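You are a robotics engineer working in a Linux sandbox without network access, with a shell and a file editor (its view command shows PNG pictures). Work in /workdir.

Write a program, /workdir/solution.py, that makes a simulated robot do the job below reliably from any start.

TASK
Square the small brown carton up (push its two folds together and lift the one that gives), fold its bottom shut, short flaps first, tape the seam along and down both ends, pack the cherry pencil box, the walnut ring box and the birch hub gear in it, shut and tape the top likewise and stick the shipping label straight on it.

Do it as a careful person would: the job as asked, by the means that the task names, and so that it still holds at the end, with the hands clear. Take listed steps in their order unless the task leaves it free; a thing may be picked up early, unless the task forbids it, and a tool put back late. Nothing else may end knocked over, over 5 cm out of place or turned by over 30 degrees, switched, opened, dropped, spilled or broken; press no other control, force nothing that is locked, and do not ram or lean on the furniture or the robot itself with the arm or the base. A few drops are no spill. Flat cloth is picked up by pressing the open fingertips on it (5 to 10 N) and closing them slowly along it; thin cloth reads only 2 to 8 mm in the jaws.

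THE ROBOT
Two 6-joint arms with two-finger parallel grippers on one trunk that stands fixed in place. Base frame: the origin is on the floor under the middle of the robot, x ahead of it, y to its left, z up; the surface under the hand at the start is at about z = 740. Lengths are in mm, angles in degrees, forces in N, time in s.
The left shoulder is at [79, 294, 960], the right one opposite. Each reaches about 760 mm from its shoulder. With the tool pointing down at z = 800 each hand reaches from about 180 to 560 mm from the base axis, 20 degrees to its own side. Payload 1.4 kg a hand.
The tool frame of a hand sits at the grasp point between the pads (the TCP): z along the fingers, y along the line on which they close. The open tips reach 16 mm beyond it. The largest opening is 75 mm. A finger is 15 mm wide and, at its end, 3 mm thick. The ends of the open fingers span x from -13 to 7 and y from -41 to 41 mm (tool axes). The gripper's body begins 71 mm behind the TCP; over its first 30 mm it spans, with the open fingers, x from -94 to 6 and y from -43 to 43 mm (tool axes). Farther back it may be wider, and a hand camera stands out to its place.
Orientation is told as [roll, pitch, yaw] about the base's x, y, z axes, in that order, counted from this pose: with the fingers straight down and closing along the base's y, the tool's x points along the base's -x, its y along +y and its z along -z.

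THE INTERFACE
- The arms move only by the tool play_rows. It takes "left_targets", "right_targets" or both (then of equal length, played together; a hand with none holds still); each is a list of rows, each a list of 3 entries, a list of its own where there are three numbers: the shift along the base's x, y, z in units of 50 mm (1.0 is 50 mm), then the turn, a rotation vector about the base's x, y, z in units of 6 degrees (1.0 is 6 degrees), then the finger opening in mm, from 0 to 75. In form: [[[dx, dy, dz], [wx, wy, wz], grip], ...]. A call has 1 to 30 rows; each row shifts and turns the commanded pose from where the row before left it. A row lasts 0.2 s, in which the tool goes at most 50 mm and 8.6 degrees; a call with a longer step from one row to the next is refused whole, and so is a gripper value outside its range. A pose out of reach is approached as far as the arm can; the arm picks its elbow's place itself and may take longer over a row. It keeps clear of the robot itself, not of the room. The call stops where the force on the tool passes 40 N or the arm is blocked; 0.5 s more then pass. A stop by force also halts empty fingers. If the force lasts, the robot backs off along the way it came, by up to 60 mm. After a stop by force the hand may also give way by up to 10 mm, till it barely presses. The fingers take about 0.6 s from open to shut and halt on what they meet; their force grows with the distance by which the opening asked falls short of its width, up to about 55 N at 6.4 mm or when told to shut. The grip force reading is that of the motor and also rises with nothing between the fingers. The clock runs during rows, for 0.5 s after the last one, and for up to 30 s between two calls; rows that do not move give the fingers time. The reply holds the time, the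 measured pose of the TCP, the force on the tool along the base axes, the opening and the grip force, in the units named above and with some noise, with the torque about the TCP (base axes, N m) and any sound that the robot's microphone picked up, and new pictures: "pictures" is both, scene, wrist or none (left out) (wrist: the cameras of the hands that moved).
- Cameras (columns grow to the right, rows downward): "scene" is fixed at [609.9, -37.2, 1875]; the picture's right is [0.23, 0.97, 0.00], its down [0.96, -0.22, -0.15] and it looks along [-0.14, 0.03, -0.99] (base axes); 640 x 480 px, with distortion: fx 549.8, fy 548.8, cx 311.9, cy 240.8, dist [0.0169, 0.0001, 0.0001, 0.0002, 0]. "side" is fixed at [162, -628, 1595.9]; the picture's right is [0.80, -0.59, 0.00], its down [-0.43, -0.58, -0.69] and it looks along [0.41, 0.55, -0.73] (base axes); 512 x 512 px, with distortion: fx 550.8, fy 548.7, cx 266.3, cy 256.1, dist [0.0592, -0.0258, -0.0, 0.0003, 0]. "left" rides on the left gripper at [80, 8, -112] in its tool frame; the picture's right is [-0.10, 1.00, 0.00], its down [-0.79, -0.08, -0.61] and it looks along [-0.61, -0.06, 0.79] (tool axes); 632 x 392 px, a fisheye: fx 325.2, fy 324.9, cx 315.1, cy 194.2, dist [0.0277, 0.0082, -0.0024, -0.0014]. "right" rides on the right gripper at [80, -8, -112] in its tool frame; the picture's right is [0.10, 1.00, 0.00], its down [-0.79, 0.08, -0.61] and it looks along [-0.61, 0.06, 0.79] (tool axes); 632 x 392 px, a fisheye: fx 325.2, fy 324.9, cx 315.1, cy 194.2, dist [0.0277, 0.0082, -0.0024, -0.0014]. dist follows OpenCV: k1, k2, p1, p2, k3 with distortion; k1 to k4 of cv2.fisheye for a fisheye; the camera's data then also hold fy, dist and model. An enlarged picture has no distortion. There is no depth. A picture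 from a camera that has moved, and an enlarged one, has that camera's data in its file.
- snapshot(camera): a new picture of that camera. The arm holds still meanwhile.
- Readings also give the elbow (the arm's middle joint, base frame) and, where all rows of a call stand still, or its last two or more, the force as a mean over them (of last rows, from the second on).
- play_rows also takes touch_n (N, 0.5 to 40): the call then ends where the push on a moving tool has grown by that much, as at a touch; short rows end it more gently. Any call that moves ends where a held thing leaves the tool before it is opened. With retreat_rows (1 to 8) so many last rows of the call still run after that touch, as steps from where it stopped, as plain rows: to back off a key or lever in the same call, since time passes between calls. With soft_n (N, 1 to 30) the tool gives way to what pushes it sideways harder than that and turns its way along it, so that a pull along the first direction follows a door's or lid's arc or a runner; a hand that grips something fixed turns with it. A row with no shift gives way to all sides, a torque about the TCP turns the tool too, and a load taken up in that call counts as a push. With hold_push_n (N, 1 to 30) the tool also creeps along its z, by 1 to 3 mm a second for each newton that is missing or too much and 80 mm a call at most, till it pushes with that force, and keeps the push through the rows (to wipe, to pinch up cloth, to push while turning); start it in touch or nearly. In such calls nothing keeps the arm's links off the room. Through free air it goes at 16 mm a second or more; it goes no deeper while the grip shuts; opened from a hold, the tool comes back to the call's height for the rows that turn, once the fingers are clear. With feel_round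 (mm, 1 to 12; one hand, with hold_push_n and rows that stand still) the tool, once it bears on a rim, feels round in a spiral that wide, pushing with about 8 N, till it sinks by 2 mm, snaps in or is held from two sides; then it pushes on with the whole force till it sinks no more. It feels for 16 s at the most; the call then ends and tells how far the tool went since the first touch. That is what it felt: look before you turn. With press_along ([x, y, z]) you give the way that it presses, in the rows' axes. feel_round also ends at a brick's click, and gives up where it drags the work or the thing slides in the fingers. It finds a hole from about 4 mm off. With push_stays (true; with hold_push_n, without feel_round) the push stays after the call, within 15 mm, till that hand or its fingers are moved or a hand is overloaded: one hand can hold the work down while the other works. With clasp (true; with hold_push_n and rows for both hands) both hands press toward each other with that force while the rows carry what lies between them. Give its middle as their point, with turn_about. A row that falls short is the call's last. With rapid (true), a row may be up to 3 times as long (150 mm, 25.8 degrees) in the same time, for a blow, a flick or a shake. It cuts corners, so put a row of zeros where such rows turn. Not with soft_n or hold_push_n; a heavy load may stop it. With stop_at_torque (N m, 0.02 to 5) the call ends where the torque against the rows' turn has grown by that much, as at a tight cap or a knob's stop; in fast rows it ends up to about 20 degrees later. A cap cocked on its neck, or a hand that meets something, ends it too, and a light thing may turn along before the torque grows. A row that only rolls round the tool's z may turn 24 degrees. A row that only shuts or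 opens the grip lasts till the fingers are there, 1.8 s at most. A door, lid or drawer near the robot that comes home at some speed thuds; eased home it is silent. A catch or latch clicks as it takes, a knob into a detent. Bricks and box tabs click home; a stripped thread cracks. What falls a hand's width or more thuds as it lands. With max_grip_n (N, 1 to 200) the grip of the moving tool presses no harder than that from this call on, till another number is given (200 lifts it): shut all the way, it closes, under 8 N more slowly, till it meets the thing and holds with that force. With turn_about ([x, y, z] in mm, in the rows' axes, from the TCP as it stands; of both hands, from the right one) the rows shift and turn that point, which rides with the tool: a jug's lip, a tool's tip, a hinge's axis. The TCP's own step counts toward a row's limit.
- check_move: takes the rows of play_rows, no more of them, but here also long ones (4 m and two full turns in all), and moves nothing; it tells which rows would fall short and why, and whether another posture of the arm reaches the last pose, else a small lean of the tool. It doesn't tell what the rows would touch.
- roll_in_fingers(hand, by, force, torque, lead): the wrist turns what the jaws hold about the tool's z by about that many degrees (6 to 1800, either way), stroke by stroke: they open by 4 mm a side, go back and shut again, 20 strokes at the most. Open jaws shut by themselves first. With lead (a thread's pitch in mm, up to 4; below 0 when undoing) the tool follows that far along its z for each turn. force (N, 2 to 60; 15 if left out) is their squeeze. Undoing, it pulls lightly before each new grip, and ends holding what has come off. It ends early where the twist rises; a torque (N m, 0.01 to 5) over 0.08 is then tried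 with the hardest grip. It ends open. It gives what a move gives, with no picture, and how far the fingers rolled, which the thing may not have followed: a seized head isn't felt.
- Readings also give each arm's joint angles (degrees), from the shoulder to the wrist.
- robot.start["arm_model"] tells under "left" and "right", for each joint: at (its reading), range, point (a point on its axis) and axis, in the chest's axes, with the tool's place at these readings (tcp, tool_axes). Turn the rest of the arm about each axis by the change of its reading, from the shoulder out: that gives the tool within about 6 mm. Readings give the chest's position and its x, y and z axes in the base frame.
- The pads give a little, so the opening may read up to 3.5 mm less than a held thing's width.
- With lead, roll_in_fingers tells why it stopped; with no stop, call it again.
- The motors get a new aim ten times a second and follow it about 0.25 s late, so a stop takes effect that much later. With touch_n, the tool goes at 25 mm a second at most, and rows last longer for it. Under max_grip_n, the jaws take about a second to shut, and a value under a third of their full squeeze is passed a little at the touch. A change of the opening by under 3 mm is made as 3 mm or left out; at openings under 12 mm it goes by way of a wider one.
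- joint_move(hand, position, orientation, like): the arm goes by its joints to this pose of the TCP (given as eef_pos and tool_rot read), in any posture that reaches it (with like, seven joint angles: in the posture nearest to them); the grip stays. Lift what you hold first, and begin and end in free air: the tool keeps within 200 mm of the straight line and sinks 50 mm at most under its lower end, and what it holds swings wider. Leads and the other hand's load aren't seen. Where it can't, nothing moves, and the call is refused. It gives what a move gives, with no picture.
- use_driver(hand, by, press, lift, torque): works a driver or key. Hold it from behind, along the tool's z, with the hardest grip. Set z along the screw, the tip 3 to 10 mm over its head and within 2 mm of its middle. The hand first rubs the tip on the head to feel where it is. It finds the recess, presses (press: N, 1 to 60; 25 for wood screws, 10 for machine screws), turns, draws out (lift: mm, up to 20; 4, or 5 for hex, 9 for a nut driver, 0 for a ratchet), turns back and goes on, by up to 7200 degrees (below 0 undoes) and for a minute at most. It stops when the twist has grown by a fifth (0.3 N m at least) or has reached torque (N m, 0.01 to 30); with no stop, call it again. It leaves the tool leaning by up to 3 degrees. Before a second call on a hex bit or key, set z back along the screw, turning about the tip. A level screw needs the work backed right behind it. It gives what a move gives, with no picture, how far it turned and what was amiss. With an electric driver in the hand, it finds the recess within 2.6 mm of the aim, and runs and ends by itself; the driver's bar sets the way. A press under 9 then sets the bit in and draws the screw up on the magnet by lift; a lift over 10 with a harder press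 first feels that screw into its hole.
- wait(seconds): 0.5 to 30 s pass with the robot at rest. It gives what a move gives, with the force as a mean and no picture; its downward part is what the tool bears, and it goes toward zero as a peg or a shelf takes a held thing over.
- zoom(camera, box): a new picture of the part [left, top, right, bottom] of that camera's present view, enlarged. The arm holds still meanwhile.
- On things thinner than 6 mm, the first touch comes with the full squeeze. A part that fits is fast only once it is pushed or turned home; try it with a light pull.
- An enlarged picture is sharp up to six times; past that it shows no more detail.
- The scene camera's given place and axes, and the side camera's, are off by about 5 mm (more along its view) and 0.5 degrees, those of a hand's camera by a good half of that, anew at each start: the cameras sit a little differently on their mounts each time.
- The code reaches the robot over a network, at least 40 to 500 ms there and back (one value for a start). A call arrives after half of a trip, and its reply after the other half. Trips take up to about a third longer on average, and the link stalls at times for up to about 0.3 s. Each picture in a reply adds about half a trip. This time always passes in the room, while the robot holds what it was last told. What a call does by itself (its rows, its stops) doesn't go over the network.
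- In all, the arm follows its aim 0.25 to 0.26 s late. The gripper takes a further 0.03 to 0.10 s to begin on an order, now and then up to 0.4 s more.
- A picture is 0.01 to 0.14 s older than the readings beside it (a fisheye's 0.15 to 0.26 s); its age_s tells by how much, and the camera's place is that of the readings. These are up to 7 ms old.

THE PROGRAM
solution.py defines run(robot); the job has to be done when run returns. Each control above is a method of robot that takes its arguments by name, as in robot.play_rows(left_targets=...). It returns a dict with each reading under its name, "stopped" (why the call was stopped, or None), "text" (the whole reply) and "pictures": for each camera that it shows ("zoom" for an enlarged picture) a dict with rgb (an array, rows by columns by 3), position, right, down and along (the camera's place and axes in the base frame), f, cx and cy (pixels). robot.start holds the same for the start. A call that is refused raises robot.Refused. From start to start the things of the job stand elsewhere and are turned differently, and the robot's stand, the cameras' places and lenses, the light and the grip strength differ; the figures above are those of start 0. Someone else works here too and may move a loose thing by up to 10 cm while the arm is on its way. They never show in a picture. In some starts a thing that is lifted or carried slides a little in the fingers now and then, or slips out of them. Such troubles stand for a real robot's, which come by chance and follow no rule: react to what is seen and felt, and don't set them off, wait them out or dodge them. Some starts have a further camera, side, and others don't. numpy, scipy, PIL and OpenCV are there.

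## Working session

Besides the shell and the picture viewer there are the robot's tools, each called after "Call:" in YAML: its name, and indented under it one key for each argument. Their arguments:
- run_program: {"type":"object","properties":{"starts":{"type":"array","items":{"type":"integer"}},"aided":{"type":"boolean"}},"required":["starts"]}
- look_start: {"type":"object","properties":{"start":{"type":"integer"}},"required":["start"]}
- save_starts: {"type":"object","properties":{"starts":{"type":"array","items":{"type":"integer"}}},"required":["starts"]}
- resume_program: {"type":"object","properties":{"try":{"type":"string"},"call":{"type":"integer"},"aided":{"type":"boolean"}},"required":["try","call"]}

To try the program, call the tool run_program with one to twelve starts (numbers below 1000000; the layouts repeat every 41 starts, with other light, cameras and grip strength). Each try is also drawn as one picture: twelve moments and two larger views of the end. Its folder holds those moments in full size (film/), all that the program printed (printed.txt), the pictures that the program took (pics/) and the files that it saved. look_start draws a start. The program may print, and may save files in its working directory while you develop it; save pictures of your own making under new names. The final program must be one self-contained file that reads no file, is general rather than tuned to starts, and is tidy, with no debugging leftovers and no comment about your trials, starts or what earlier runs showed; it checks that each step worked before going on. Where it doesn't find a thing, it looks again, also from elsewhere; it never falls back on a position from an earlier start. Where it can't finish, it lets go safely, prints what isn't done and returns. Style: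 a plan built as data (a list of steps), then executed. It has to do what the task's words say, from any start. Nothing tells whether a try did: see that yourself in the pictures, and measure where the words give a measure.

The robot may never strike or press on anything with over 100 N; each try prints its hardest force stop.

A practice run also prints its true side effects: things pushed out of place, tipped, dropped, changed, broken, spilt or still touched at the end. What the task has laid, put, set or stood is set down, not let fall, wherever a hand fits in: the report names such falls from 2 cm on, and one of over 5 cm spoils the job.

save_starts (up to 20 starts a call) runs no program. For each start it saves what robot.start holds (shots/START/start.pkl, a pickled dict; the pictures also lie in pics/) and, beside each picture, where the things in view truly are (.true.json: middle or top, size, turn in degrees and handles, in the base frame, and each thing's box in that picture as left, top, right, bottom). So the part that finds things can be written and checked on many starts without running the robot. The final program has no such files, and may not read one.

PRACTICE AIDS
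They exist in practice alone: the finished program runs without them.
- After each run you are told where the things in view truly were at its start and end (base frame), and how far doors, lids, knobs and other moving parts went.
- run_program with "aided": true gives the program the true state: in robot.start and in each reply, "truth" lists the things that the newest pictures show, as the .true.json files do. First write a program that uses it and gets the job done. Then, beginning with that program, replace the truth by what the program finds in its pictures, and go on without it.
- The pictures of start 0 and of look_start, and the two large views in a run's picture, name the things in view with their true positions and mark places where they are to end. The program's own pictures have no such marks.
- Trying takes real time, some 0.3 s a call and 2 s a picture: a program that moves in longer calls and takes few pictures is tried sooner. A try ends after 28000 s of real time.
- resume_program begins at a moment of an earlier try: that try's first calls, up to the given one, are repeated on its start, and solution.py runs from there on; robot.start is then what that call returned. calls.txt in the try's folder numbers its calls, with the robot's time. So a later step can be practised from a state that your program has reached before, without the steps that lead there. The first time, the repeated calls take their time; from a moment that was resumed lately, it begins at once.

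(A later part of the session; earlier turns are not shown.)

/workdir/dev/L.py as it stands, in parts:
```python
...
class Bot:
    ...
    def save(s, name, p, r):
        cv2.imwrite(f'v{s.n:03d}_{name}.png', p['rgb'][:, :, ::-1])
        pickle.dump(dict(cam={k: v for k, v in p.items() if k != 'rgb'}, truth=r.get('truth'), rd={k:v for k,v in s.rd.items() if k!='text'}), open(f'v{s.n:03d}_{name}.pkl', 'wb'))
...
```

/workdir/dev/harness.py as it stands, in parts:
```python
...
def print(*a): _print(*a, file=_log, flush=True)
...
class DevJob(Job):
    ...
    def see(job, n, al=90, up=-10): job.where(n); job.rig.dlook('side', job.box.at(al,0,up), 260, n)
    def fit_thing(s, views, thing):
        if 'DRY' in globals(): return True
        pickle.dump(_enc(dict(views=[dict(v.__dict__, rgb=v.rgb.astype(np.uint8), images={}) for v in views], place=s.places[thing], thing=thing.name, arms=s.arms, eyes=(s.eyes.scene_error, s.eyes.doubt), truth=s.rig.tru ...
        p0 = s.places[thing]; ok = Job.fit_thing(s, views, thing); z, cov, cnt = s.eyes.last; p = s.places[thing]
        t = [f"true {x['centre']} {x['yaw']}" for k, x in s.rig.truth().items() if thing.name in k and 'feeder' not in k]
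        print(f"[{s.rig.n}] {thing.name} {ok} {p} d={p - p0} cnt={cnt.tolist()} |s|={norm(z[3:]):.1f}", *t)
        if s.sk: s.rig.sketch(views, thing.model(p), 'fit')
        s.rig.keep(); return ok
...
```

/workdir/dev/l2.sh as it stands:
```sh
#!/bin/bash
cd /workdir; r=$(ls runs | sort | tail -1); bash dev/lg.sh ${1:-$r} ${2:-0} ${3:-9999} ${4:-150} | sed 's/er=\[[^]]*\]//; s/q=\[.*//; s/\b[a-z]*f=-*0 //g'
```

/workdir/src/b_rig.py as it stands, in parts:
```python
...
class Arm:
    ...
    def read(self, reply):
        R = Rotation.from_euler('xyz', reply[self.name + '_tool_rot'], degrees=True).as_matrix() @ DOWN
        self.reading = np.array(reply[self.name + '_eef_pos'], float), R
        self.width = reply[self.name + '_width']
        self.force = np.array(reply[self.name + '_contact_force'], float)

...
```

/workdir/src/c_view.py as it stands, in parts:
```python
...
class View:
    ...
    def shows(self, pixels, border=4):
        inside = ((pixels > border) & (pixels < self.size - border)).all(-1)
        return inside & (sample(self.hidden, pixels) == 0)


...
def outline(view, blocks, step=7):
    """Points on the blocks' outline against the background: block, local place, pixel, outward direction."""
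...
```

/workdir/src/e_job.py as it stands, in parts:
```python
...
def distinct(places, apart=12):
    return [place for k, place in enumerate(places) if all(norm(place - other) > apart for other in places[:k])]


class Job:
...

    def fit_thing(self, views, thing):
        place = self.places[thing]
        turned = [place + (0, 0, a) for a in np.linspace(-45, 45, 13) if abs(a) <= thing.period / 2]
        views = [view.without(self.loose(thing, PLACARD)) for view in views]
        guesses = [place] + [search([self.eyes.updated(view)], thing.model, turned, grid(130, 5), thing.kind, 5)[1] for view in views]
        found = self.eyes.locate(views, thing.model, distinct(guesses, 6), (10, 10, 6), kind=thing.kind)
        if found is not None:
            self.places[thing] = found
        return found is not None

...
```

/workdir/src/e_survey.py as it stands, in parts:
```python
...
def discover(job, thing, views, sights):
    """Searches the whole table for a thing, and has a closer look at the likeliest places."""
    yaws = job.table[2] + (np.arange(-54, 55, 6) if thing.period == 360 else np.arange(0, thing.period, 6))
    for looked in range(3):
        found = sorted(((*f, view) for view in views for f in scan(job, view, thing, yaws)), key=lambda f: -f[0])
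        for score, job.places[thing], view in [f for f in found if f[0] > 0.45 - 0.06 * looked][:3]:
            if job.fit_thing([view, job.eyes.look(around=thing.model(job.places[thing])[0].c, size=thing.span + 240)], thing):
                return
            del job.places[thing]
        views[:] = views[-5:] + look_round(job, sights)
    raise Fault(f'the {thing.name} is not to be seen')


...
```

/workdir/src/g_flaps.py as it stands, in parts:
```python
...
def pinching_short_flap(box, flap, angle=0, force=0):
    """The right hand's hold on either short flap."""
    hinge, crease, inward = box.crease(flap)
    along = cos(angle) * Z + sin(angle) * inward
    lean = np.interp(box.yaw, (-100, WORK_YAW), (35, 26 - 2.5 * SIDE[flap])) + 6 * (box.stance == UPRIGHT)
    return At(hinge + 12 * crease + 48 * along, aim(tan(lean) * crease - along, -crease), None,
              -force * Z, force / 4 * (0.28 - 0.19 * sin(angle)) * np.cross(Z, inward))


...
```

```bash
cd /workdir; cat src/c_view.py
```

```text
# ----------------------------------------------------------------------------- pictures

class View:
    """A picture and its camera."""

    def __init__(self, picture):
        self.rgb = np.asarray(picture['rgb'], np.float32)
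        self.eye = np.array(picture['position'], float)
        self.axes = np.c_[picture['right'], picture['down'], picture['along']]
        self.f, self.centre = vec(picture['f'], picture.get('fy', picture['f'])), vec(picture['cx'], picture['cy'])
        self.fisheye = picture.get('model') == 'fisheye'
        self.dist = np.array(picture.get('dist', np.zeros(5)), float)
        self.size = vec(*self.rgb.shape[1::-1])
        self.hidden = np.zeros(self.rgb.shape[:2], np.uint8)
        self.images = {}

    def image(self, kind):
        if kind not in self.images:
            self.images[kind] = kind(self.rgb)
        return self.images[kind]

    def moved(self, shift, spin):
        view = copy.copy(self)
        view.eye, view.axes = self.eye + shift, turn(spin) @ self.axes
        return view

    def bend(self, r):
        k = self.dist
        if self.fisheye:
            r = np.arctan(r)
            return r * (1 + r ** 2 * (k[0] + r ** 2 * (k[1] + r ** 2 * (k[2] + r ** 2 * k[3]))))
        return r * (1 + r ** 2 * k[0] + np.minimum(r, 1) ** 4 * k[1])

    def project(self, points):
        p = (points - self.eye) @ self.axes
        flat = p[..., :2] / np.maximum(p[..., 2:], 1e-3)
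        r = norm(flat)[..., None] + 1e-9
        return self.centre + self.f * flat * self.bend(r) / r

    def rays(self, pixels):
        bent = (pixels - self.centre) / self.f
        table = tan(np.linspace(0, 80, 400))
        r = norm(bent)[..., None] + 1e-9
        flat = bent * np.interp(r, self.bend(table), table) / r
        return unit(np.concatenate([flat, np.ones_like(r)], -1)) @ self.axes.T

    def on_level(self, pixels, z):
        rays = self.rays(pixels)
        return self.eye + rays * (z - self.eye[2]) / rays[..., 2:]

    def hide(self, points):
        """Marks the part of the picture that these points span as hidden."""
        if ((points - self.eye) @ self.axes[:, 2] > 5).all():
            hull = cv2.convexHull(np.clip(self.project(points), -5000, 5000).astype(np.int32))
            cv2.fillConvexPoly(self.hidden, hull, 1)
            cv2.polylines(self.hidden, [hull], True, 1, 7)

    def hide_balls(self, balls):
        ring = np.array([heading(a) for a in range(0, 360, 30)]) @ self.axes.T
        for ball in balls:
            self.hide(ball[:3] + ball[3] * ring)

    def without(self, blocks):
        view = copy.copy(self)
        view.hidden = self.hidden.copy()
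        for block in blocks:
            view.hide(block.corners())
        return view

    def shows(self, pixels, border=4):
        inside = ((pixels > border) & (pixels < self.size - border)).all(-1)
        return inside & (sample(self.hidden, pixels) == 0)


def gripper_hulls(opening):
    """Corner points of both fingers and of the gripper's body, in tool axes."""
    finger = np.array([(x, y + opening / 2, z) for z, xs, ys in ((16, (-10, 4), (0, 3)), (-15, (-22, 5), (0, 13)),
                                                                 (-55, (-60, 7), (0, 28)), (-71, (-60, 7), (0, 28)))
                       for x in xs for y in ys])
    body = np.array([(x, y, z) for x in (-60, 8) for y in (-46, -15, 15, 46) for z in (-66, -110)], float)
    return finger, finger * (1, -1, 1), body


def sample(image, pixels):
    flat = pixels.reshape(-1, 2)
    values = ndimage.map_coordinates(image, flat.T[::-1], order=1, mode='nearest')
    return values.reshape(pixels.shape[:-1])


def warmth(rgb):
    """How brown each pixel is: about 0 for the grey table and the robot, 1 for card and wood."""
    rgb = cv2.GaussianBlur(rgb, (0, 0), 0.7)
    tint = (rgb[..., 0] - rgb[..., 2]) / (rgb.sum(-1) + 25)
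    grey = np.percentile(tint[rgb.sum(-1) > 120], 15)
    return np.clip((tint - grey - 0.03) / 0.16, 0, 1)


def faint_warmth(rgb):
    return np.minimum(2.2 * warmth(rgb), 1)


def redness(rgb):
    rgb = cv2.GaussianBlur(rgb, (0, 0), 0.7)
    return np.clip((rgb @ vec(1, -2, 1) / (rgb.sum(-1) + 25) - 0.06) / 0.22, 0, 1)


def lightness(rgb):
    """Paper against darker things, with the print taken out."""
    return np.log(cv2.morphologyEx(cv2.GaussianBlur(rgb.mean(-1), (0, 0), 0.7), cv2.MORPH_CLOSE, np.ones((5, 5))) + 5) / 0.3


def coolness(rgb):
    """The grey table against the walls, the floor and the next table."""
    rgb = cv2.GaussianBlur(rgb, (0, 0), 1)
    return (rgb[..., 2] - rgb[..., 1]) / (rgb.sum(-1) + 25) / 0.04


def paleness(rgb):
    """Paper against the table and darker things, with the print taken out."""
    light = cv2.morphologyEx(cv2.GaussianBlur(rgb.min(-1), (0, 0), 0.7), cv2.MORPH_CLOSE, np.ones((5, 5)))
    return np.clip(light / np.percentile(light, 99.7) * 2.2 - 1.1, 0, 1)


def outline(view, blocks, step=7):
    """Points on the blocks' outline against the background: block, local place, pixel, outward direction."""
    which, local, pixels, outward = [], [], [], []
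    for i, block in enumerate(blocks):
        eye = (view.eye - block.c) @ block.axes / block.half
        for k, a, b in itertools.product(range(3), (-1, 1), (-1, 1)):
            if (a * eye[k - 1] > 1) == (b * eye[k - 2] > 1):
                continue
            n = int(min(2 * block.half[k] * view.f[0] / norm(view.eye - block.c) / step, 30))
            if n == 0:
                continue
            edge = np.roll(np.c_[np.linspace(-1, 1, n + 2)[1:-1], np.full(n, b), np.full(n, a)], k, 1)
            px = view.project(block.points(edge))
            across = unit(view.project(block.points(edge) + block.axes[:, k]) - px + 1e-12) @ [[0, 1], [-1, 0]]
            inner = view.project(block.points(edge * np.roll([1, 0.99, 0.99], k)))
            across *= np.sign(((px - inner) * across).sum(-1, keepdims=True))
            which, local, pixels, outward = which + [i] * n, local + [edge], pixels + [px], outward + [across]
    if not which:
        return np.zeros(0, int), np.zeros((0, 3)), np.zeros((0, 2)), np.zeros((0, 2))
    which, local, pixels, outward = np.array(which), np.vstack(local), np.vstack(pixels), np.vstack(outward)
    free = view.shows(pixels)
    for reach in (1.5, 4):
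        rays = view.rays(pixels + reach * outward)
        for block in blocks:
            free &= np.isinf(block.depth(view.eye, rays))
    return which[free], local[free], pixels[free], outward[free]


def located(blocks, which, local):
    c, half, axes = (np.array([getattr(b, name) for b in blocks])[which] for name in ('c', 'half', 'axes'))
    return c + (axes @ (local * half)[..., None])[..., 0]


def edges_near(image, pixels, outward, reach):
    """For each point, how far outward the image steps down most within its reach, and by how much."""
    steps = np.arange(-1, 1.001, 0.5 / (reach.max(initial=0) + 4)) * (reach.max(initial=0) + 4)
    profile = sample(image, pixels[:, None] + steps[:, None] * outward[:, None])
    drop = ndimage.correlate1d(profile, np.r_[1, 2, 3, 3, 3, 2, 0, -2, -3, -3, -3, -2, -1] / 14, mode='nearest')
    far = np.abs(steps) / (reach[:, None] + 3)
    best = np.clip(np.where(far < 1, drop * (1 - 0.4 * far ** 2), -1).argmax(1), 1, len(steps) - 2)
    before, peak, after = (drop[np.arange(len(best)), best + k] for k in (-1, 0, 1))
    return steps[best] + 0.5 * np.clip((after - before) / (4 * peak - 2 * before - 2 * after + 1e-6), -1, 1), peak


def search(views, model, guesses, shifts, kind=warmth, step=8):
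    """How well the best of the guesses does, each shifted over the table (its first two numbers), and that one."""
    best = -1, guesses[0]
    for guess in guesses:
        blocks, total, count = model(guess), np.zeros(len(shifts)), 5
        for view in views:
            bare = copy.copy(view)
            bare.hidden = np.zeros((1, 1))
            which, local, _, outward = outline(bare, blocks, step=np.interp(step, (5, 8), (4.5, 12)))
            points, across = located(blocks, which, local) + shifts[:, None], 0.8 * step * outward @ view.axes[:, :2].T
            inner, outer = view.project(points - across), view.project(points + across)
            drop = np.clip(sample(view.image(kind), inner) - sample(view.image(kind), outer), -1, 1)
            total, count = total + np.where(view.shows(inner) & view.shows(outer), drop, 0.3).sum(1), count + len(which)
        if total.max() / count > best[0]:
            best = total.max() / count, np.r_[guess[:2] + shifts[total.argmax(), :2], guess[2:]]
    return best


def fit(views, model, guess, spread, sway, kind=warmth):
    """Moves a model's outline onto the edges in the views, whose cameras may move as sway allows.

    The unknowns are counted in standard deviations. Returns them, their covariance, and for each view
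    how many points of the outline it shows and how many of those lie on an edge."""
    n = len(guess)

    def scene(s):
        moves = (sway @ s[n:]).reshape(-1, 6)
        return model(guess + spread * s[:n]), [view.moved(move[:3], move[3:]) for view, move in zip(views, moves)]

    def shifts(s):
        blocks, moved = scene(s)
        return np.concatenate([((view.project(located(blocks, *m[:2])) - m[2]) * m[3]).sum(-1)
                               for view, m in zip(moved, marks)])

    s = np.zeros(n + sway.shape[1])
    for wide in (1.5, 1, 0.5, 0.25, 0.1, 0):
        blocks, moved = scene(s)
        marks = [outline(view, blocks) for view in moved]
        cuts = np.cumsum([len(m[0]) for m in marks])[:-1]
        J = np.stack([shifts(s + d) / 0.01 for d in 0.01 * np.eye(len(s))], -1)
        blur = np.hypot(0.7, 0.7 * np.concatenate([view.f[0] / norm(located(blocks, *m[:2]) - view.eye)
                                                   for view, m in zip(moved, marks)]))
        reach = np.clip(wide * norm(J), 2 * blur, 40)
        found = [edges_near(view.image(kind), m[2], m[3], r) for view, m, r in zip(views, marks, np.split(reach, cuts))]
        offset, strength = (np.concatenate(f) for f in zip(*found))
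        step = np.zeros(len(s))
        for scale in np.geomspace(reach, np.maximum(1.5 * blur, reach / 4), 6):
            weight = np.clip(2.5 * strength - 0.4, 0, 1) / (1 + ((J @ step - offset) / scale) ** 2) ** 2 / (5 * blur ** 2)
            H = J.T @ (weight[:, None] * J) + np.eye(len(s))
            step = np.linalg.solve(H, J.T @ (weight * offset) - s)
        s = s + step
    on_edge = np.split((strength > 0.25) & (np.abs(J @ step - offset) < 2.2 * blur), cuts)
    return s, np.linalg.inv(H), np.array([(len(e), e.sum()) for e in on_edge])


class Eyes:
    """Takes pictures, finds things in them, and learns on the way how the cameras and the arms are off."""

    PART = {'scene': slice(0, 6), LEFT: slice(6, 27), RIGHT: slice(27, 48)}

    def __init__(self, rig):
        self.rig, self.scene_error = rig, np.zeros(6)
        self.doubt = linalg.block_diag(np.diag(vec(4, 4, 7, 0.4, 0.4, 0.4) ** 2), rig.left.doubt(), rig.right.doubt())
        self.scene = View(rig.robot.start['pictures']['scene'])

    @property
    def error(self):
        return np.r_[self.scene_error, self.rig.left.error, self.rig.right.error]

    def forget(self, hand):
        """The passing joint offsets do not outlast a long move."""
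        passing = self.PART[hand].start + np.arange(6, 12)
        self.doubt[passing], self.doubt[:, passing] = 0, 0
        self.doubt[passing, passing] = Arm.DOUBT[6:12] ** 2
        self.rig.arms[hand].believe(self.rig.arms[hand].error * (np.arange(21) // 6 != 1))

    def look(self, camera='scene', around=None, size=None):
        """A new view; that of the scene camera may be enlarged to show so many millimetres around a point."""
        self.rig.rest()
        if around is None:
            view = View(self.rig.call('snapshot', camera=camera)['pictures'][camera])
        else:
            whole = self.scene
            half = min(size / 2 * whole.f[0] / norm(around - whole.eye), whole.size[1] / 2) * whole.size / whole.size[1]
            middle = np.clip(whole.project(around), half, whole.size - half)
            box = [int(v) for v in (*(middle - half), *(middle + half))]
            view = View(self.rig.call('zoom', camera=camera, box=box)['pictures']['zoom'])

        def placement(error):
            if camera == 'scene':
                return view.eye + error[:3], turn(error[3:6]) @ view.axes
            arm, error = self.rig.arms[camera], error[self.PART[camera]]
            (tcp, R), (read_tcp, read_R) = arm.pose(error=error), arm.reading
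            return tcp + R @ read_R.T @ (view.eye - read_tcp), R @ turn(error[18:]) @ read_R.T @ view.axes

        eye, axes = placement(self.error)
        nudged = [placement(self.error + d) for d in 0.01 * np.eye(48)]
        view.response = np.array([np.r_[e - eye, turn_of(a @ axes.T)] for e, a in nudged]).T / 0.01
        view.eye, view.axes, view.error = eye, axes, self.error
        for hand, arm in self.rig.arms.items():
            tcp, R = arm.pose()
            if hand == camera:
                for hull in gripper_hulls(arm.width):
                    view.hide(tcp + hull @ R.T)
            else:
                view.hide_balls(arm_balls(hand, arm.angles(), arm.width) + (0, 0, 0, 4))
            if arm.cargo is not None:
                view.hide_balls(placed(arm.cargo, tcp, R))
        return view.without([PLATFORM, HEAD])

    def updated(self, view):
        move = view.response @ (self.error - view.error)
        return view.moved(move[:3], move[3:])

    def locate(self, views, model, guesses, spread, least=0.55, **options):
        """The model's numbers that fit the views best, or None where they do not show it."""
        spread, n = np.array(spread, float), len(spread)
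        root = np.linalg.cholesky(self.doubt + 1e-9 * np.eye(48))
        U, S, Vt = np.linalg.svd(np.vstack([view.response for view in views]) @ root, full_matrices=False)
        views = [self.updated(view) for view in views]
        fits = [(guess, *fit(views, model, guess, spread, U * S, **options)) for guess in np.array(guesses, float)]
        guess, s, covariance, counts = max(fits, key=lambda f: f[3].sum(0) @ (-0.5, 1) - f[1] @ f[1] / 2)
        shown, on_edge = counts.T
        self.last = s, covariance, counts
        if on_edge.sum() < max(12, least * shown.sum()):
            return None
        if (on_edge >= (least - 0.1) * shown - 5).all() and norm(s[n:]) < 3 + len(s[n:]) ** 0.5:
            basis = root @ Vt.T
            self.learn(basis @ s[n:], basis @ (np.eye(len(S)) - covariance[n:, n:]) @ basis.T)
        return guess + spread * s[:n]

    def learn(self, change, gain):
        error = self.error + change
        self.scene_error, self.doubt = error[:6], self.doubt - gain
        for hand, arm in self.rig.arms.items():
            arm.believe(error[self.PART[hand]])

    def touched(self, hand, level, point=TIP, doubt=1.2):
        """Learns from a touch that this point of the tool is at this height."""
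        def height(error):
            tcp, R = self.rig.arms[hand].pose(error=error[self.PART[hand]])
            return (tcp + R @ point)[2]

        self.rig.rest()
        miss = level - height(self.error)
        slope = np.array([height(self.error + d) - height(self.error) for d in 0.01 * np.eye(48)]) / 0.01
        along, variance = self.doubt @ slope, slope @ self.doubt @ slope + doubt ** 2
        if abs(miss) < 4 * variance ** 0.5 + 3:
            self.learn(along * miss / variance, np.outer(along, along) / variance)
        return miss

    def vantage(self, hand, target, blocks, sights=(), distance=(290, 430), height=(35, 85)):
        """Joint angles near the present ones from which the hand's camera sees the target from a new side."""
        random, n = np.random.default_rng(len(sights)), 6000
        rise = random.uniform(*height, (n, 1))
        sight = cos(rise) * heading(random.uniform(-180, 180, n)) - sin(rise) * Z
        R = aim(sight, random.normal(size=(n, 3))) @ turn(24 * Y)
        q = inverse(hand, target - random.uniform(*distance, (n, 1)) * sight - R @ vec(80, 8 * SIDE[hand], -112), R)
        cost = np.abs((q - self.rig.arms[hand].q) * RATES).max(1) + np.where(leeway(q) < 8, np.inf, 0)
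        for other in sights:
            cost += 4 * np.maximum(35 - np.degrees(np.arccos(np.clip(sight @ other, -1, 1))), 0)
        best = np.argsort(cost)[:min(300, np.isfinite(cost).sum())]
        free = best[self.rig.gap(hand, q[best], 75, blocks) > 40]
        if not len(free):
            raise Fault(f'the {hand} hand finds no place to look from')
        return q[free[0]], sight[free[0]]
```

```bash
cd /workdir; sed -i 's/hinge + 12 \* crease + 48 \* along/hinge + 6 * crease + 48 * along/' src/g_flaps.py; ls runs/082_start5/pics | head -20; cat dev/fv.py; cat dev/v6.py | head -40; python3 - <<'E'
from PIL import Image
import glob
f=sorted(glob.glob('/workdir/runs/082_start5/pics/*'))
f=[x for x in f if x.endswith('png')][4:10]
W=Image.new('RGB',(1500,760))
for k,x in enumerate(f):
    im=Image.open(x).convert('RGB'); im.thumbnail((500,380)); W.paste(im,(500*(k%3),380*(k//3)))
W.save('/workdir/dev/t.png'); print(f)
E
```

```text
000_left.json
000_left.png
000_right.json
000_right.png
000_scene.json
000_scene.png
000_side.json
000_side.png
005_scene.json
005_scene.png
006_left.json
006_left.png
007_right.json
007_right.png
008_scene.json
008_scene.png
011_left.json
011_left.png
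015_left.json
015_left.png
# view the pictures of a logged fit: fv.py run call [call..]
exec(open('/workdir/dev/core.py').read())
import os,re
src=open('/workdir/dev/harness.py').read(); exec(src[src.index('THINGS ='):src.index('class DevRig')])
def loadfit(run,n):
    for k in 'ft':
        fn=f'/workdir/runs/{run}/{k}{n:03d}.pkl'
        if os.path.exists(fn): break
    d=_dec(pickle.load(open(fn,'rb'))); vs=[]
    for v in d['views']:
        x=object.__new__(View); x.__dict__.update(v); x.rgb=x.rgb.astype(np.float32); vs.append(x)
    d['views']=vs; return d
ALL={t.name:t for t in (*ITEMS,LABEL,GUN,FLAT_CARTON)}
if __name__=='__main__':
    ims=[]
    for n in map(int,sys.argv[2:]):
        d=loadfit(sys.argv[1],n); blocks=d['box'].plates() if 'box' in d else ALL[d['thing']].model(d['place'])
        for v in d['views']:
            im=draw(v,blocks); im[v.hidden>0]=(im[v.hidden>0]*(1,1,.7)+(0,0,60)).astype(np.uint8); cv2.putText(im,str(n),(5,25),0,.8,(0,255,255),2); ims.append(cv2.resize(im,None,fx=.8,fy=.8,interpolation=cv2.INTER_AREA))
    montage(ims,min(3,len(ims)) if len(ims)!=4 else 2)
# offline survey on the saved views
exec(open('/workdir/dev/sv.py').read())
class FR: Refused=RuntimeError
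class SJob(Job):
    def go(s,**k): pass
    def look_from_elsewhere(s,hand,target,sights,**o):
        if o: s.k+=1; return s.V[f'w{(s.k-1)%4}']
        best=min((s.V[f'w{k}'] for k in range(4)),key=lambda v:norm(v.project(target)-(316,110))); s.extra+=1; return best
for s in (list(map(int,sys.argv[1:])) or SS):
    V,T=load(s); FR.start=pickle.load(open(f'/workdir/shots/{s}/start.pkl','rb')); j=SJob(Rig(FR)); j.V={k:v.without([PLATFORM,HEAD]) for k,v in V.items()}; j.k=j.extra=0; t=time.time()
    def look(camera='scene',around=None,size=None):
        if around is None: return j.V[camera]
        for k,v in j.V.items():
            if k[0]=='z' and size<420 and norm((around-T[k[1:]]['centre'])[:2])<60: return v
        return j.V['scene']
    j.eyes.look=look
    SC=[]; _scan=globals().setdefault('_scan',scan)
    def scan(job,view,th,y): r=_scan(job,view,th,y); SC.extend((th.name[:4],round(f[0],2)) for f in r); return r
    try: find_table(j); survey(j); print({n:[float(x) for x in sorted([b for a,b in SC if a==n])[::-1][:5]] for n in ('ring','hub ')})
    except Fault as e: print(s,'FAULT',e); continue
    o=f'{s:2d} table {j.table} plac {j.places[PLACARD]} looks {j.k} +{j.extra} {time.time()-t:.0f}s\n    '
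    for th in (GUN,LABEL,*ITEMS):
        x=[x for k,x in T.items() if th.name in k and 'feeder' not in k]; p=j.places[th]
        o+=f" {th.name[:4]} {np.r_[p[:2]-x[0]['centre'][:2],wrap(p[2]-x[0]['yaw']-90*(th is LABEL),th.period)].round().astype(int) if x else p}"
    x=T['small brown carton inside']; vs=[j.V[k] for k in ('scene','w0','w1','w2','w3')]
    print(o,'yaw',round(j.box.yaw-x['yaw']),[round(float(slots_shown(j,flat_box(*j.box.middle[:2],j.box.yaw+a),vs)),2) for a in (0,180)])
['/workdir/runs/082_start5/pics/005_scene.png', '/workdir/runs/082_start5/pics/006_left.png', '/workdir/runs/082_start5/pics/007_right.png', '/workdir/runs/082_start5/pics/008_scene.png', '/workdir/runs/082_start5/pics/011_left.png', '/workdir/runs/082_start5/pics/015_left.png']
```

View /workdir/dev/t.png

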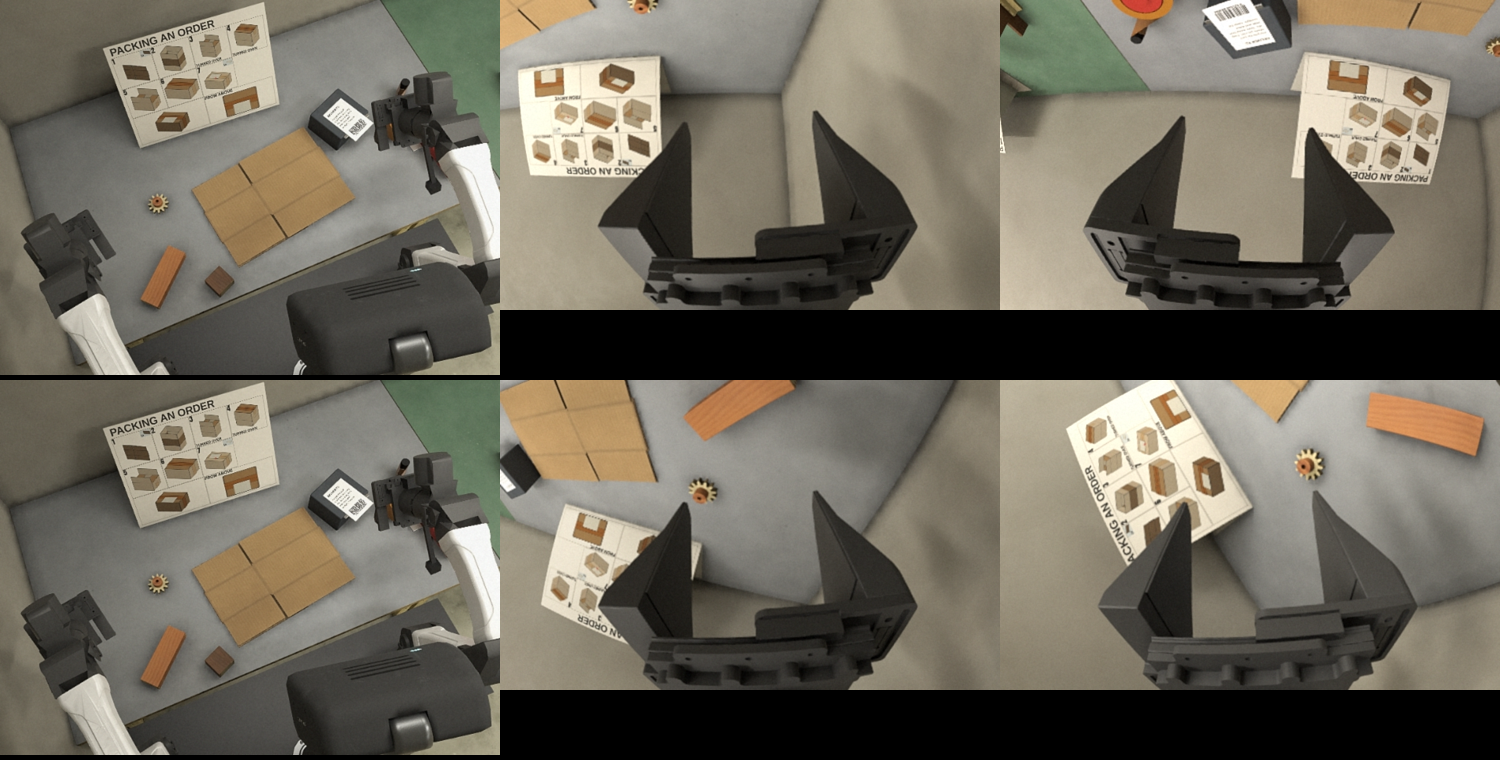

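```bash
cd /workdir; python3 - <<'E'
p='src/c_view.py'; s=open(p).read()
s=s.replace('''def outline(view, blocks, step=7):
    """Points on the blocks' outline against the background: block, local place, pixel, outward direction."""''','''def outline(view, blocks, step=7, whole=False):
    """Points on the blocks' outline, whole or as far as it shows: block, local place, pixel, outward direction."""''')
s=s.replace("    free = view.shows(pixels)\n","    free = view.shows(pixels) | whole\n")
s=s.replace('''            bare = copy.copy(view)
            bare.hidden = np.zeros((1, 1))
            which, local, _, outward = outline(bare, blocks, step=np.interp(step, (5, 8), (4.5, 12)))''','''            which, local, _, outward = outline(view, blocks, np.interp(step, (5, 8), (4.5, 12)), whole=True)''')
open(p,'w').write(s)
p='src/e_job.py'; s=open(p).read()
s=s.replace("def fit_thing(self, views, thing):","def fit_thing(self, views, thing, least=0.55):").replace("distinct(guesses, 6), (10, 10, 6), kind=thing.kind)","distinct(guesses, 6), (10, 10, 6), least, kind=thing.kind)")
open(p,'w').write(s)
p='src/e_survey.py'; s=open(p).read()
s=s.replace("size=thing.span + 240)], thing):","size=thing.span + 240)], thing, 0.66):")
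open(p,'w').write(s)
p='dev/harness.py'; s=open(p).read()
s=s.replace("def fit_thing(s, views, thing):","def fit_thing(s, views, thing, *a):").replace("Job.fit_thing(s, views, thing)","Job.fit_thing(s, views, thing, *a)")
open(p,'w').write(s)
E
cat src/j_pack.py src/i_turn.py; bash dev/l2.sh 082_start35 20 60 170; (timeout 500 python3 dev/v6.py 2>&1 | cut -c1-230)
```

```text
# ----------------------------------------------------------------------------- packing

def across(hand, thing, lean, x=0, tilt=0):
    """A hold across a thing, the fingers leaning along it, and tilted if need be."""
    return Hold(hand, thing, (x + 7 * sin(lean), 0, GRIP_HEIGHT[thing] + 7 * sin(lean) + 24 * abs(sin(tilt))),
                turn(tilt * X) @ aim(tan(lean) * X - Z, -X), worth=25 - 1.2 * abs(tilt))


def all_holds(hand, thing):
    holds = [across(hand, thing, lean, x, tilt) for lean in (0, 20, 35, 48) for x in (0, -40, 40) if abs(x) < thing.span / 3
             for tilt in ((0,) if thing is GEAR else (0, -19, 19))]
    by_hub = [Hold(hand, GEAR, (4, 0, 20), turn(a * Z) @ tool(0, lean), 25, 3) for a in (0, 15) for lean in (-15, 52)]
    return holds + by_hub * (thing is GEAR)


GRIP_HEIGHT = {PENCIL_BOX: 13, RING_BOX: 17, GEAR: 1}
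PACKING = {GEAR: (across(LEFT, GEAR, 35), (77, 28), 14),                # the hold, the fingertips' place in the carton, their tilt
           RING_BOX: (across(LEFT, RING_BOX, 16, 20), (39, 30), 16),
           PENCIL_BOX: (across(LEFT, PENCIL_BOX, 35, 42), (72, -28), -12)}
FLOOR = TABLE + 2.5 * BOARD


def in_the_way(job):
    """Where the carton and the hands at it will sweep over the table, as long as it is still to be formed."""
    if job.box.stance == UPRIGHT:
        return []
    x, y, _, yaw, _ = ROLL_OVER[-1]
    return [*(lying(*place, (390, 270, 60)) for place in np.linspace(job.box.numbers[:3], job.opening_place, 6)[1:]),
            lying(*job.opening_place, (490, 110, 60)), lying(*job.spot, WORK_YAW, (300, 230, 60)),
            lying(*FORMING[:2], FORMING[2] + 10, (430, 250, 60)), lying(x, y, yaw, (330, 220, 60))]


def lies_ready(job, thing, place):
    """Whether the thing is out of the carton's way there, and the left hand can take it for packing."""
    x, y, _, yaw, _ = ROLL_OVER[-1]
    box = job.box if job.box.stance == UPRIGHT else Box((x, y + 15, yaw, 90, 0, 0, 0, 0), UPRIGHT)
    blocks = job.things(thing) + job.walls() + box.plates()
    return all(block.gap(thing.cover(place)) > 0 for block in in_the_way(job)) and any(
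        PACKING[thing][0].ease(job, place + (0, 0, a), blocks) > 3 for a in range(0, 360, thing.period))


def lay_ready(job, thing):
    """Moves a thing, if need be from one hand to the other, to where it lies ready."""
    holds = {hand: all_holds(hand, thing) for hand in HANDS}
    for _ in range(3):
        blocks, start = job.blocks(thing), job.places[thing]
        if lies_ready(job, thing, start):
            return
        hand = LEFT if easiest(job, holds[LEFT]) else RIGHT
        job.park(OTHER[hand])
        hold = pick(job, *holds[hand])
        places = [vec(x, y, a) for x in range(240, 660, 20) for y in range(-100, 480, 20) for a in range(-90, 91, 30)]
        for place in sorted(places, key=lambda p: norm((p - (420, 330, 0)) * (1, 1, 0.3))):
            balls = thing.cover(place)
            if (job.margin(balls[:, :3]).min() > 55 and hold.ease(job, place, blocks) > 0 and min(block.gap(balls) for block in blocks) > 35
                    and (hand == RIGHT or lies_ready(job, thing, place))):
                break
        else:
            place = start
        put(job, hold, place)
    raise Fault(f'there is no good place for the {thing.name}')


def make_room(job):
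    for thing in sorted(ITEMS, key=lambda item: -job.places[item][1]):
        lay_ready(job, thing)
    job.park(*HANDS)


def pack(job, thing):
    """Sets a thing down in the carton; the hand leans so that it and its camera pass between the flaps."""
    hold, place, tilt = PACKING[thing]

    def inside(up):
        box = job.box
        height = FLOOR + hold.tip[2] * cos(tilt) + thing.width / 2 * abs(sin(tilt)) + up
        return At(box.at(*place) * LEVEL + height * Z, turn(tilt * box.u) @ hold.at((0, 0, box.yaw)).R, None, STILL)

    lay_ready(job, thing)
    pick(job, hold)
    job.go(left=inside(195))
    check_hold(job, hold)
    job.find_box(LEFT, shear=2)
    job.move(15, left=inside(150))
    for up in (110, 55):
        job.rig.settle(LEFT)
        job.move(8, left=inside(up)); job.rig.show(f'in {up}', [LEFT]); job.rig.seen()
    job.move(6, left=inside(1)); job.rig.show('down', [LEFT]); job.rig.seen(); job.rig.dlook('side', job.box.at(), 330, 'in')
    job.rig.rest()
    if job.left.now.p[2] > inside(14).p[2]:
        raise Fault(f'the {thing.name} does not reach the bottom of the carton')
    release(job, hold, 10)
    job.packed.append(thing)
    job.move(10, left=inside(185)); job.rig.seen()

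# ----------------------------------------------------------------------------- turning the carton over

AXIS = 68.0                                             # from the taped bottom to the line about which the carton turns
ROLL_OVER = ((430, -70, 250, -56, 50), (462, -30, 310, -73, 80), (480, 5, 235, -85, 118), (415, 15, 90, -85, 180))


def clasping(x, y, height, yaw, roll, out=0, force=0):
    """Two left fingertips on the left end, which turn the carton, and the shut right ones as a pivot on the right end."""
    middle, u, w = vec(x, y, TABLE + height), heading(yaw), heading(yaw + 90)
    lean, toward, tilt = (np.interp(roll, (0, 50, 80, 118, 180), angles) for angles in
                          ((40, 13, -7, -24, -43), (28, 32, 36, 38, 34), (60, 60, 52, 42, 32)))
    down = turn(-roll * u) @ -Z
    return {LEFT: At(middle - (LENGTH / 2 + BOARD + 7.5 * abs(sin(lean)) + out) * u, aim(u + tan(lean) * down, down), 70, force * u),
            RIGHT: At(middle + (LENGTH / 2 + BOARD + 3 + out) * u, aim(sin(tilt) * w - cos(tilt) * Z - tan(toward) * u, 0.3 * u - w),
                      0, -force * u)}


def turn_over(job):
    """Clasps the carton by its ends and rolls it over in the air, so that it stands on its taped bottom."""
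    def standing_there(up=0, **options):
        return clasping(*job.box.middle[:2], FLAP + HEIGHT + BOARD - AXIS + up, job.box.yaw + job.box.shear - 90, 0, **options)

    def set_down_there(up=0, **options):
        return clasping(x, y, AXIS + up, yaw, 180, **options)

    x, y, _, yaw, _ = ROLL_OVER[-1]
    job.approach(lambda box: standing_there(40, out=32), shear=2)
    job.move(10, **standing_there(out=15))
    job.rig.settle(*HANDS)
    job.move(5, **standing_there())
    job.move(rows=5, **standing_there(force=8)); job.rig.show('clasp'); job.rig.seen()
    job.move(12, 4, **together(standing_there(12, force=8), standing_there(24, force=8), clasping(*ROLL_OVER[0], force=8))); job.rig.show('up'); job.rig.seen()
    for pose in ROLL_OVER[1:]:
        job.move(12, 4, **clasping(*pose, force=8)); job.rig.show('roll'); job.rig.seen()
    job.move(5, **set_down_there(-3, force=8)); job.rig.show('down'); job.rig.seen()
    job.move(rows=5, **set_down_there())
    job.move(10, **together(set_down_there(3, out=15), set_down_there(10, out=40)))
    job.box = Box((x, y, yaw, 90, 0, 0, 0, 0), UPRIGHT)
    job.find_box(*HANDS, free=HANDS, shear=3)
[23] carton True [501.1 -147.4 73.7] d=[-2 -0.1 1.4] cnt=[[96, 65], [102, 60]] |s|=0.9 true [524.0, -75.0, 742.0] -107.0
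[24] tape gun True [579 -555.6 9.8] d=[-4.1 1.7 -2.5] cnt=[[38, 36], [24, 24]] |s|=0.4
[25] label True [693.9 -388.5 -5.4] d=[-4 -7.1 0.4] cnt=[[32, 32], [66, 66]] |s|=2.6 true [695.0, -389.0, 815.0] -96.0
[26] pencil box True [347 227 83.6] d=[-0 0.4 -0.6] cnt=[[54, 54], [76, 76]] |s|=0.4 true [352.0, 231.0, 757.0] 83.0
[27] ring box True [484.2 338.4 15.8] d=[1.1 0.7 -2.5] cnt=[[18, 17], [60, 57]] |s|=0.3 true [491.0, 343.0, 760.0] 18.0
[28] hub gear True [694.3 -42.2 31.7] d=[-3.8 0.2 7.4] cnt=[[2, 1], [54, 48]] |s|=0.0 true [699.0, -42.0, 754.0] -149.0
== [28] 2 choose the places of work t=None
[43] fit True [498.8 -148.2 -106.4 2 0 0 0 0] d=[-2.2 -0.8 -0.1 0] cnt=[[206, 164], [132, 117], [92, 92], [84, 84], [141, 131]] |s|=3.2 
 bw=178 rw=2
== [43] 3 move the goods out of the way t=87.8
[47] pencil box True [347.8 229.9 263.1] d=[0.8 3 -0.5] cnt=[[39, 38], [66, 66]] |s|=0.7 true [352.0, 231.0, 757.0] 83.0
[51] pencil box True [347.5 230.7 263.5] d=[-0.3 0.8 0.4] cnt=[[26, 26], [71, 71]] |s|=0.9 true [352.0, 231.0, 757.0] 83.0
[54] grip t=106.2
 l p=[348.7 230.3 753.2] e=[1.2 -0.4 0.2]  F=[0.9 -1.1 0.6] w=47.2 
Could not move the goods out of the way: the hub gear is out of reach.
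13 FAULT the label is not to be seen
{'ring': [0.69, 0.51, 0.37, 0.27, 0.25], 'hub ': [0.7, 0.66, 0.63, 0.47, 0.3]}
 2 table [535.5  -9.   -0.2] plac [729.  122.8   1.9] looks 4 +0 32s
     tape [-4 -8  0] labe [-5 -4  0] penc [-5 -4  0] ring [-4 -3 -1] hub  [-5 -4  0] yaw 0 [0.5, 0.01]
{'ring': [0.59, 0.59, 0.5, 0.5, 0.31], 'hub ': [0.71, 0.71, 0.63, 0.63, 0.61]}
 3 table [489.1 -51.    0.1] plac [707.4 -34.5  -1.5] looks 8 +0 49s
     tape [-5 -4  0] labe [-3  0  0] penc [-3 -1  0] ring [-5 -2  0] hub  [-6 -1  1] yaw 0 [0.64, 0.02]
{'ring': [0.67, 0.33, 0.32, 0.29, 0.29], 'hub ': [0.62, 0.52, 0.47, 0.4, 0.3]}
 7 table [543.  -51.3  -0.2] plac [ 751.7 -143.9   -5.4] looks 4 +0 29s
     tape [-3  0  0] labe [-4  0 -1] penc [-1  3  0] ring [ 0  3 -1] hub  [-1  1  0] yaw 0 [0.48, 0.01]
{'ring': [0.55, 0.49, 0.44, 0.27, 0.27], 'hub ': [0.64, 0.61, 0.61, 0.5, 0.31]}
12 table [ 491.4 -109.1   -0.1] plac [681.2 -29.9   6. ] looks 4 +0 27s
     tape [-2 -2  0] labe [-5 -4 -1] penc [ 0 -4  0] ring [-1 -3  0] hub  [-1 -5 -1] yaw 0 [0.61, 0.02]
{'ring': [0.6, 0.53, 0.51, 0.4, 0.4], 'hub ': [0.75, 0.57, 0.32, 0.24, 0.23]}
15 table [598.4  -1.8   0.1] plac [777.  -41.9  -6.1] looks 4 +0 26s
     tape [1 1 0] labe [0 2 0] penc [0 2 0] ring [0 2 0] hub  [1 0 0] yaw 0 [0.48, 0.0]
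{'ring': [0.64, 0.59, 0.47, 0.44, 0.27], 'hub ': [0.65, 0.53, 0.24, 0.24, 0.17]}
16 table [ 492.7 -107.5   -0.2] plac [697.6  -2.5  -2. ] looks 4 +0 28s
     tape [ 0 -5  0] labe [-1 -5  0] penc [ 1 -3  0] ring [ 0 -5  0] hub  [ 1 -3  0] yaw 0 [0.68, 0.01]
{'ring': [0.65, 0.59, 0.54, 0.51, 0.3], 'hub ': [0.7, 0.66, 0.64, 0.49, 0.25]}
19 table [ 487.4 -105.4   -0.2] plac [693.1 -19.5   6.4] looks 4 +0 28s
     tape [-5 -2  1] labe [-4 -1  1] penc [-3 -1  0] ring [-3  0 -2] hub  [-3 -1 -1] yaw 0 [0.58, 0.01]
{'ring': [0.66, 0.62, 0.46, 0.4, 0.35], 'hub ': [0.62, 0.58, 0.47, 0.45, 0.42]}
35 table [ 643.1 -107.3    0.3] plac [853.7 -83.2   1.5] looks 4 +0 29s
     tape [ -2  13 -20] labe [-1  1  1] penc [-4 -4  1] ring [-5 -3 -2] hub  [-4  0  1] yaw 1 [0.6, 0.01]
{'ring': [0.59, 0.32, 0.27, 0.27, 0.27], 'hub ': [0.55, 0.52, 0.41, 0.29, 0.26]}
 9 table [ 487.7 -102.3   -0.4] plac [705.6 -99.8  -3.3] looks 4 +0 32s
     tape [-4 -3  0] labe [-5 -2  0] penc [-2  2  0] ring [-3 -3  0] hub  [-5 -2  0] yaw 0 [0.65, 0.02]
```

```bash
cd /workdir; sed -i 's/size=thing.span + 240)\], thing, 0.66):/size=thing.span + 240)], thing, 0.66 - 0.06 * looked):/' src/e_survey.py; cat dev/core.py | head -30; cat dev/all.py | head -50; tail -5 runs/082_start35/log.txt | cut -c1-200
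```

```text
import glob as _g, pickle, sys
for _f in sorted(_g.glob('/workdir/src/[a-z]_*.py')): exec(compile(open(_f).read(),_f,'exec'))
np.set_printoptions(precision=1,suppress=True,linewidth=220)
def draw(view,blocks,others=(),scale=1,col=(0,255,0),im=None):
    if im is None: im=cv2.resize(view.rgb[:,:,::-1].astype(np.uint8),None,fx=scale,fy=scale,interpolation=cv2.INTER_CUBIC)
    for p in outline(view,blocks)[2]: cv2.circle(im,tuple(int(round(((v+.5)*scale-.5)*8)) for v in p),8,col,-1,cv2.LINE_AA,3)
    return im
def montage(ims,cols,fn='/workdir/dev/t.png'):
    h=max(i.shape[0] for i in ims); w=max(i.shape[1] for i in ims); M=np.zeros((h*((len(ims)+cols-1)//cols),w*cols,3),np.uint8)
    for k,i in enumerate(ims): M[k//cols*h:k//cols*h+i.shape[0],k%cols*w:k%cols*w+i.shape[1]]=i
    cv2.imwrite(fn,M)
# kinematic dry run of the whole plan on all layouts
exec(open('/workdir/dev/k.py').read())
import traceback,time
LAY=pickle.load(open('/workdir/dev/lay.pkl','rb')); P_=print
class FR: Refused=RuntimeError
def forearm_gap(a,b): return np.minimum(gap_between(a[...,:33,:],b[...,33:,:]),gap_between(a[...,30:,:],b))
def edge_balls(blocks): return np.vstack([np.c_[b.points(np.array(list(itertools.product((-1,-.5,0,.5,1),(0,),(-1,0,1))))),np.full(15,1.5)] for b in blocks])
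class WRig(Rig):
    def __init__(s): Rig.__init__(s,FR); s.log={}; s.n=0; s.tag=''; s.eyes.touched=lambda *a:0; s.eyes.look=lambda *a,**k:None; s.rows=0
    def rest(s): pass
    def settle(s,*a,**k): pass
    show=seen=dlook=keep=lambda *a,**k: None
    def note(s,k,v): r=s.log.setdefault(s.tag,{}); r[k]=min(r.get(k,999),int(v))
    def play(s,paths,pictures='none',**kw):
        B={}; j=s.job; free=traceback.extract_stack()[-2].name=='glide'; s.rows+=len(next(iter(paths.values())))+3
        for h in HANDS:
            a=s.arms[h]; path=paths.get(h,[a.goal]); q=np.array([a.joints(at) for at in path]); B[h]=b=arm_balls(h,q,path[-1].grip)
            if h in paths:
                m=np.minimum(q-LIMITS[:,0],LIMITS[:,1]-q).min(0)
                if m.min()<3: s.note(f'{h[0]}J{m.argmin()+1}',m.min())
                if m.min()<-3: raise Fault('reach')
                if (g:=gap_to_trunk(b).min())<12: s.note(h[0]+'trunk',g)
                if a.cargo is not None: b=np.concatenate([b,placed(a.cargo,*forward(h,q)[:2])],-2)
                fr=[f.name for f in traceback.extract_stack()]
                for t,p in [*j.places.items()]+[(None,None)]*(j.table is not None):
                    if t is not None and (t is getattr(j,'last',None) and {'pick','put'}&set(fr) or t is LABEL and 'take_label' in fr): continue
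                    if (g:=min(x.gap(b).min() for x in (t.blocks(p) if t else j.walls())))<10: s.note(h[0]+':'+(t.name[:4] if t else 'wall'),g)
                a.q,a.grip,a.push=q[-1],path[-1].grip,path[-1].push; a.give=0*a.give; a.reading=forward(h,a.q)[:2]; a.width=max(a.grip,2.6)
        if not free and s.tag!='fold_short_flaps' and (g:=forearm_gap(B[LEFT],B[RIGHT]).min())<40: s.note('fore',g)
        if j.box.shear>5:
            for t,p in j.places.items():
                if (g:=min(x.gap(edge_balls(j.box.plates())) for x in t.blocks(p)))<10: s.note('C:'+t.name[:4],g)
        return {'stopped':None,'text':''}
class WJob(Job):
    def fit_box(s,*a,**k): return True
    def fit_thing(s,v,t): s.last=t; return True
    def seek(s,name,fits,*a):
        if name!='label' or not hasattr(s,'label'): fits([])
    see=where=lambda *a: None
holds_it=lambda *a:True
_put=put
def put(job,hold,place): _put(job,hold,place); job.moves.append(f"{hold.thing.name[:4]}{hold.hand[0].upper()}{np.round(place).astype(int).tolist()}".replace(' ',''))
def dry(s,steps=None):
    global print
    FR.start=pickle.load(open(f'/workdir/shots/{s}/start.pkl','rb')); j=WJob(WRig()); j.rig.job=j; L=LAY[s]; j.table=L['table']; j.box=Box(L['box'],LYING); j.moves=[]
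    j.places={t:L[t.name] for t in (PLACARD,GUN,LABEL,*ITEMS)}; print=lambda *a:None; err=''; t=time.time()
    try:
        j.park(*HANDS); j.rig.log={}
        for st in PLAN[2:steps]:
            for a in st.actions: j.rig.tag=getattr(a,'func',a).__name__; a(j)
Could not move the goods out of the way: the hub gear is out of reach.
[70] fit True [498.9 -148.2 -106.4 2.3 0 0 0 0] d=[-0 -0.1 -0 0.2] cnt=[[207, 173]] |s|=0.6 err [-3.9 -1.3 -0.5] 0.6
    C [524.0, -75.0, 742.0] yaw -107.0 tilt 0 bbf=0 rbf=-0 btf=0 rtf=-0 bw=178 rw=2
Could not move the goods out of the way: the hub gear is out of reach.
== GAVE UP
```

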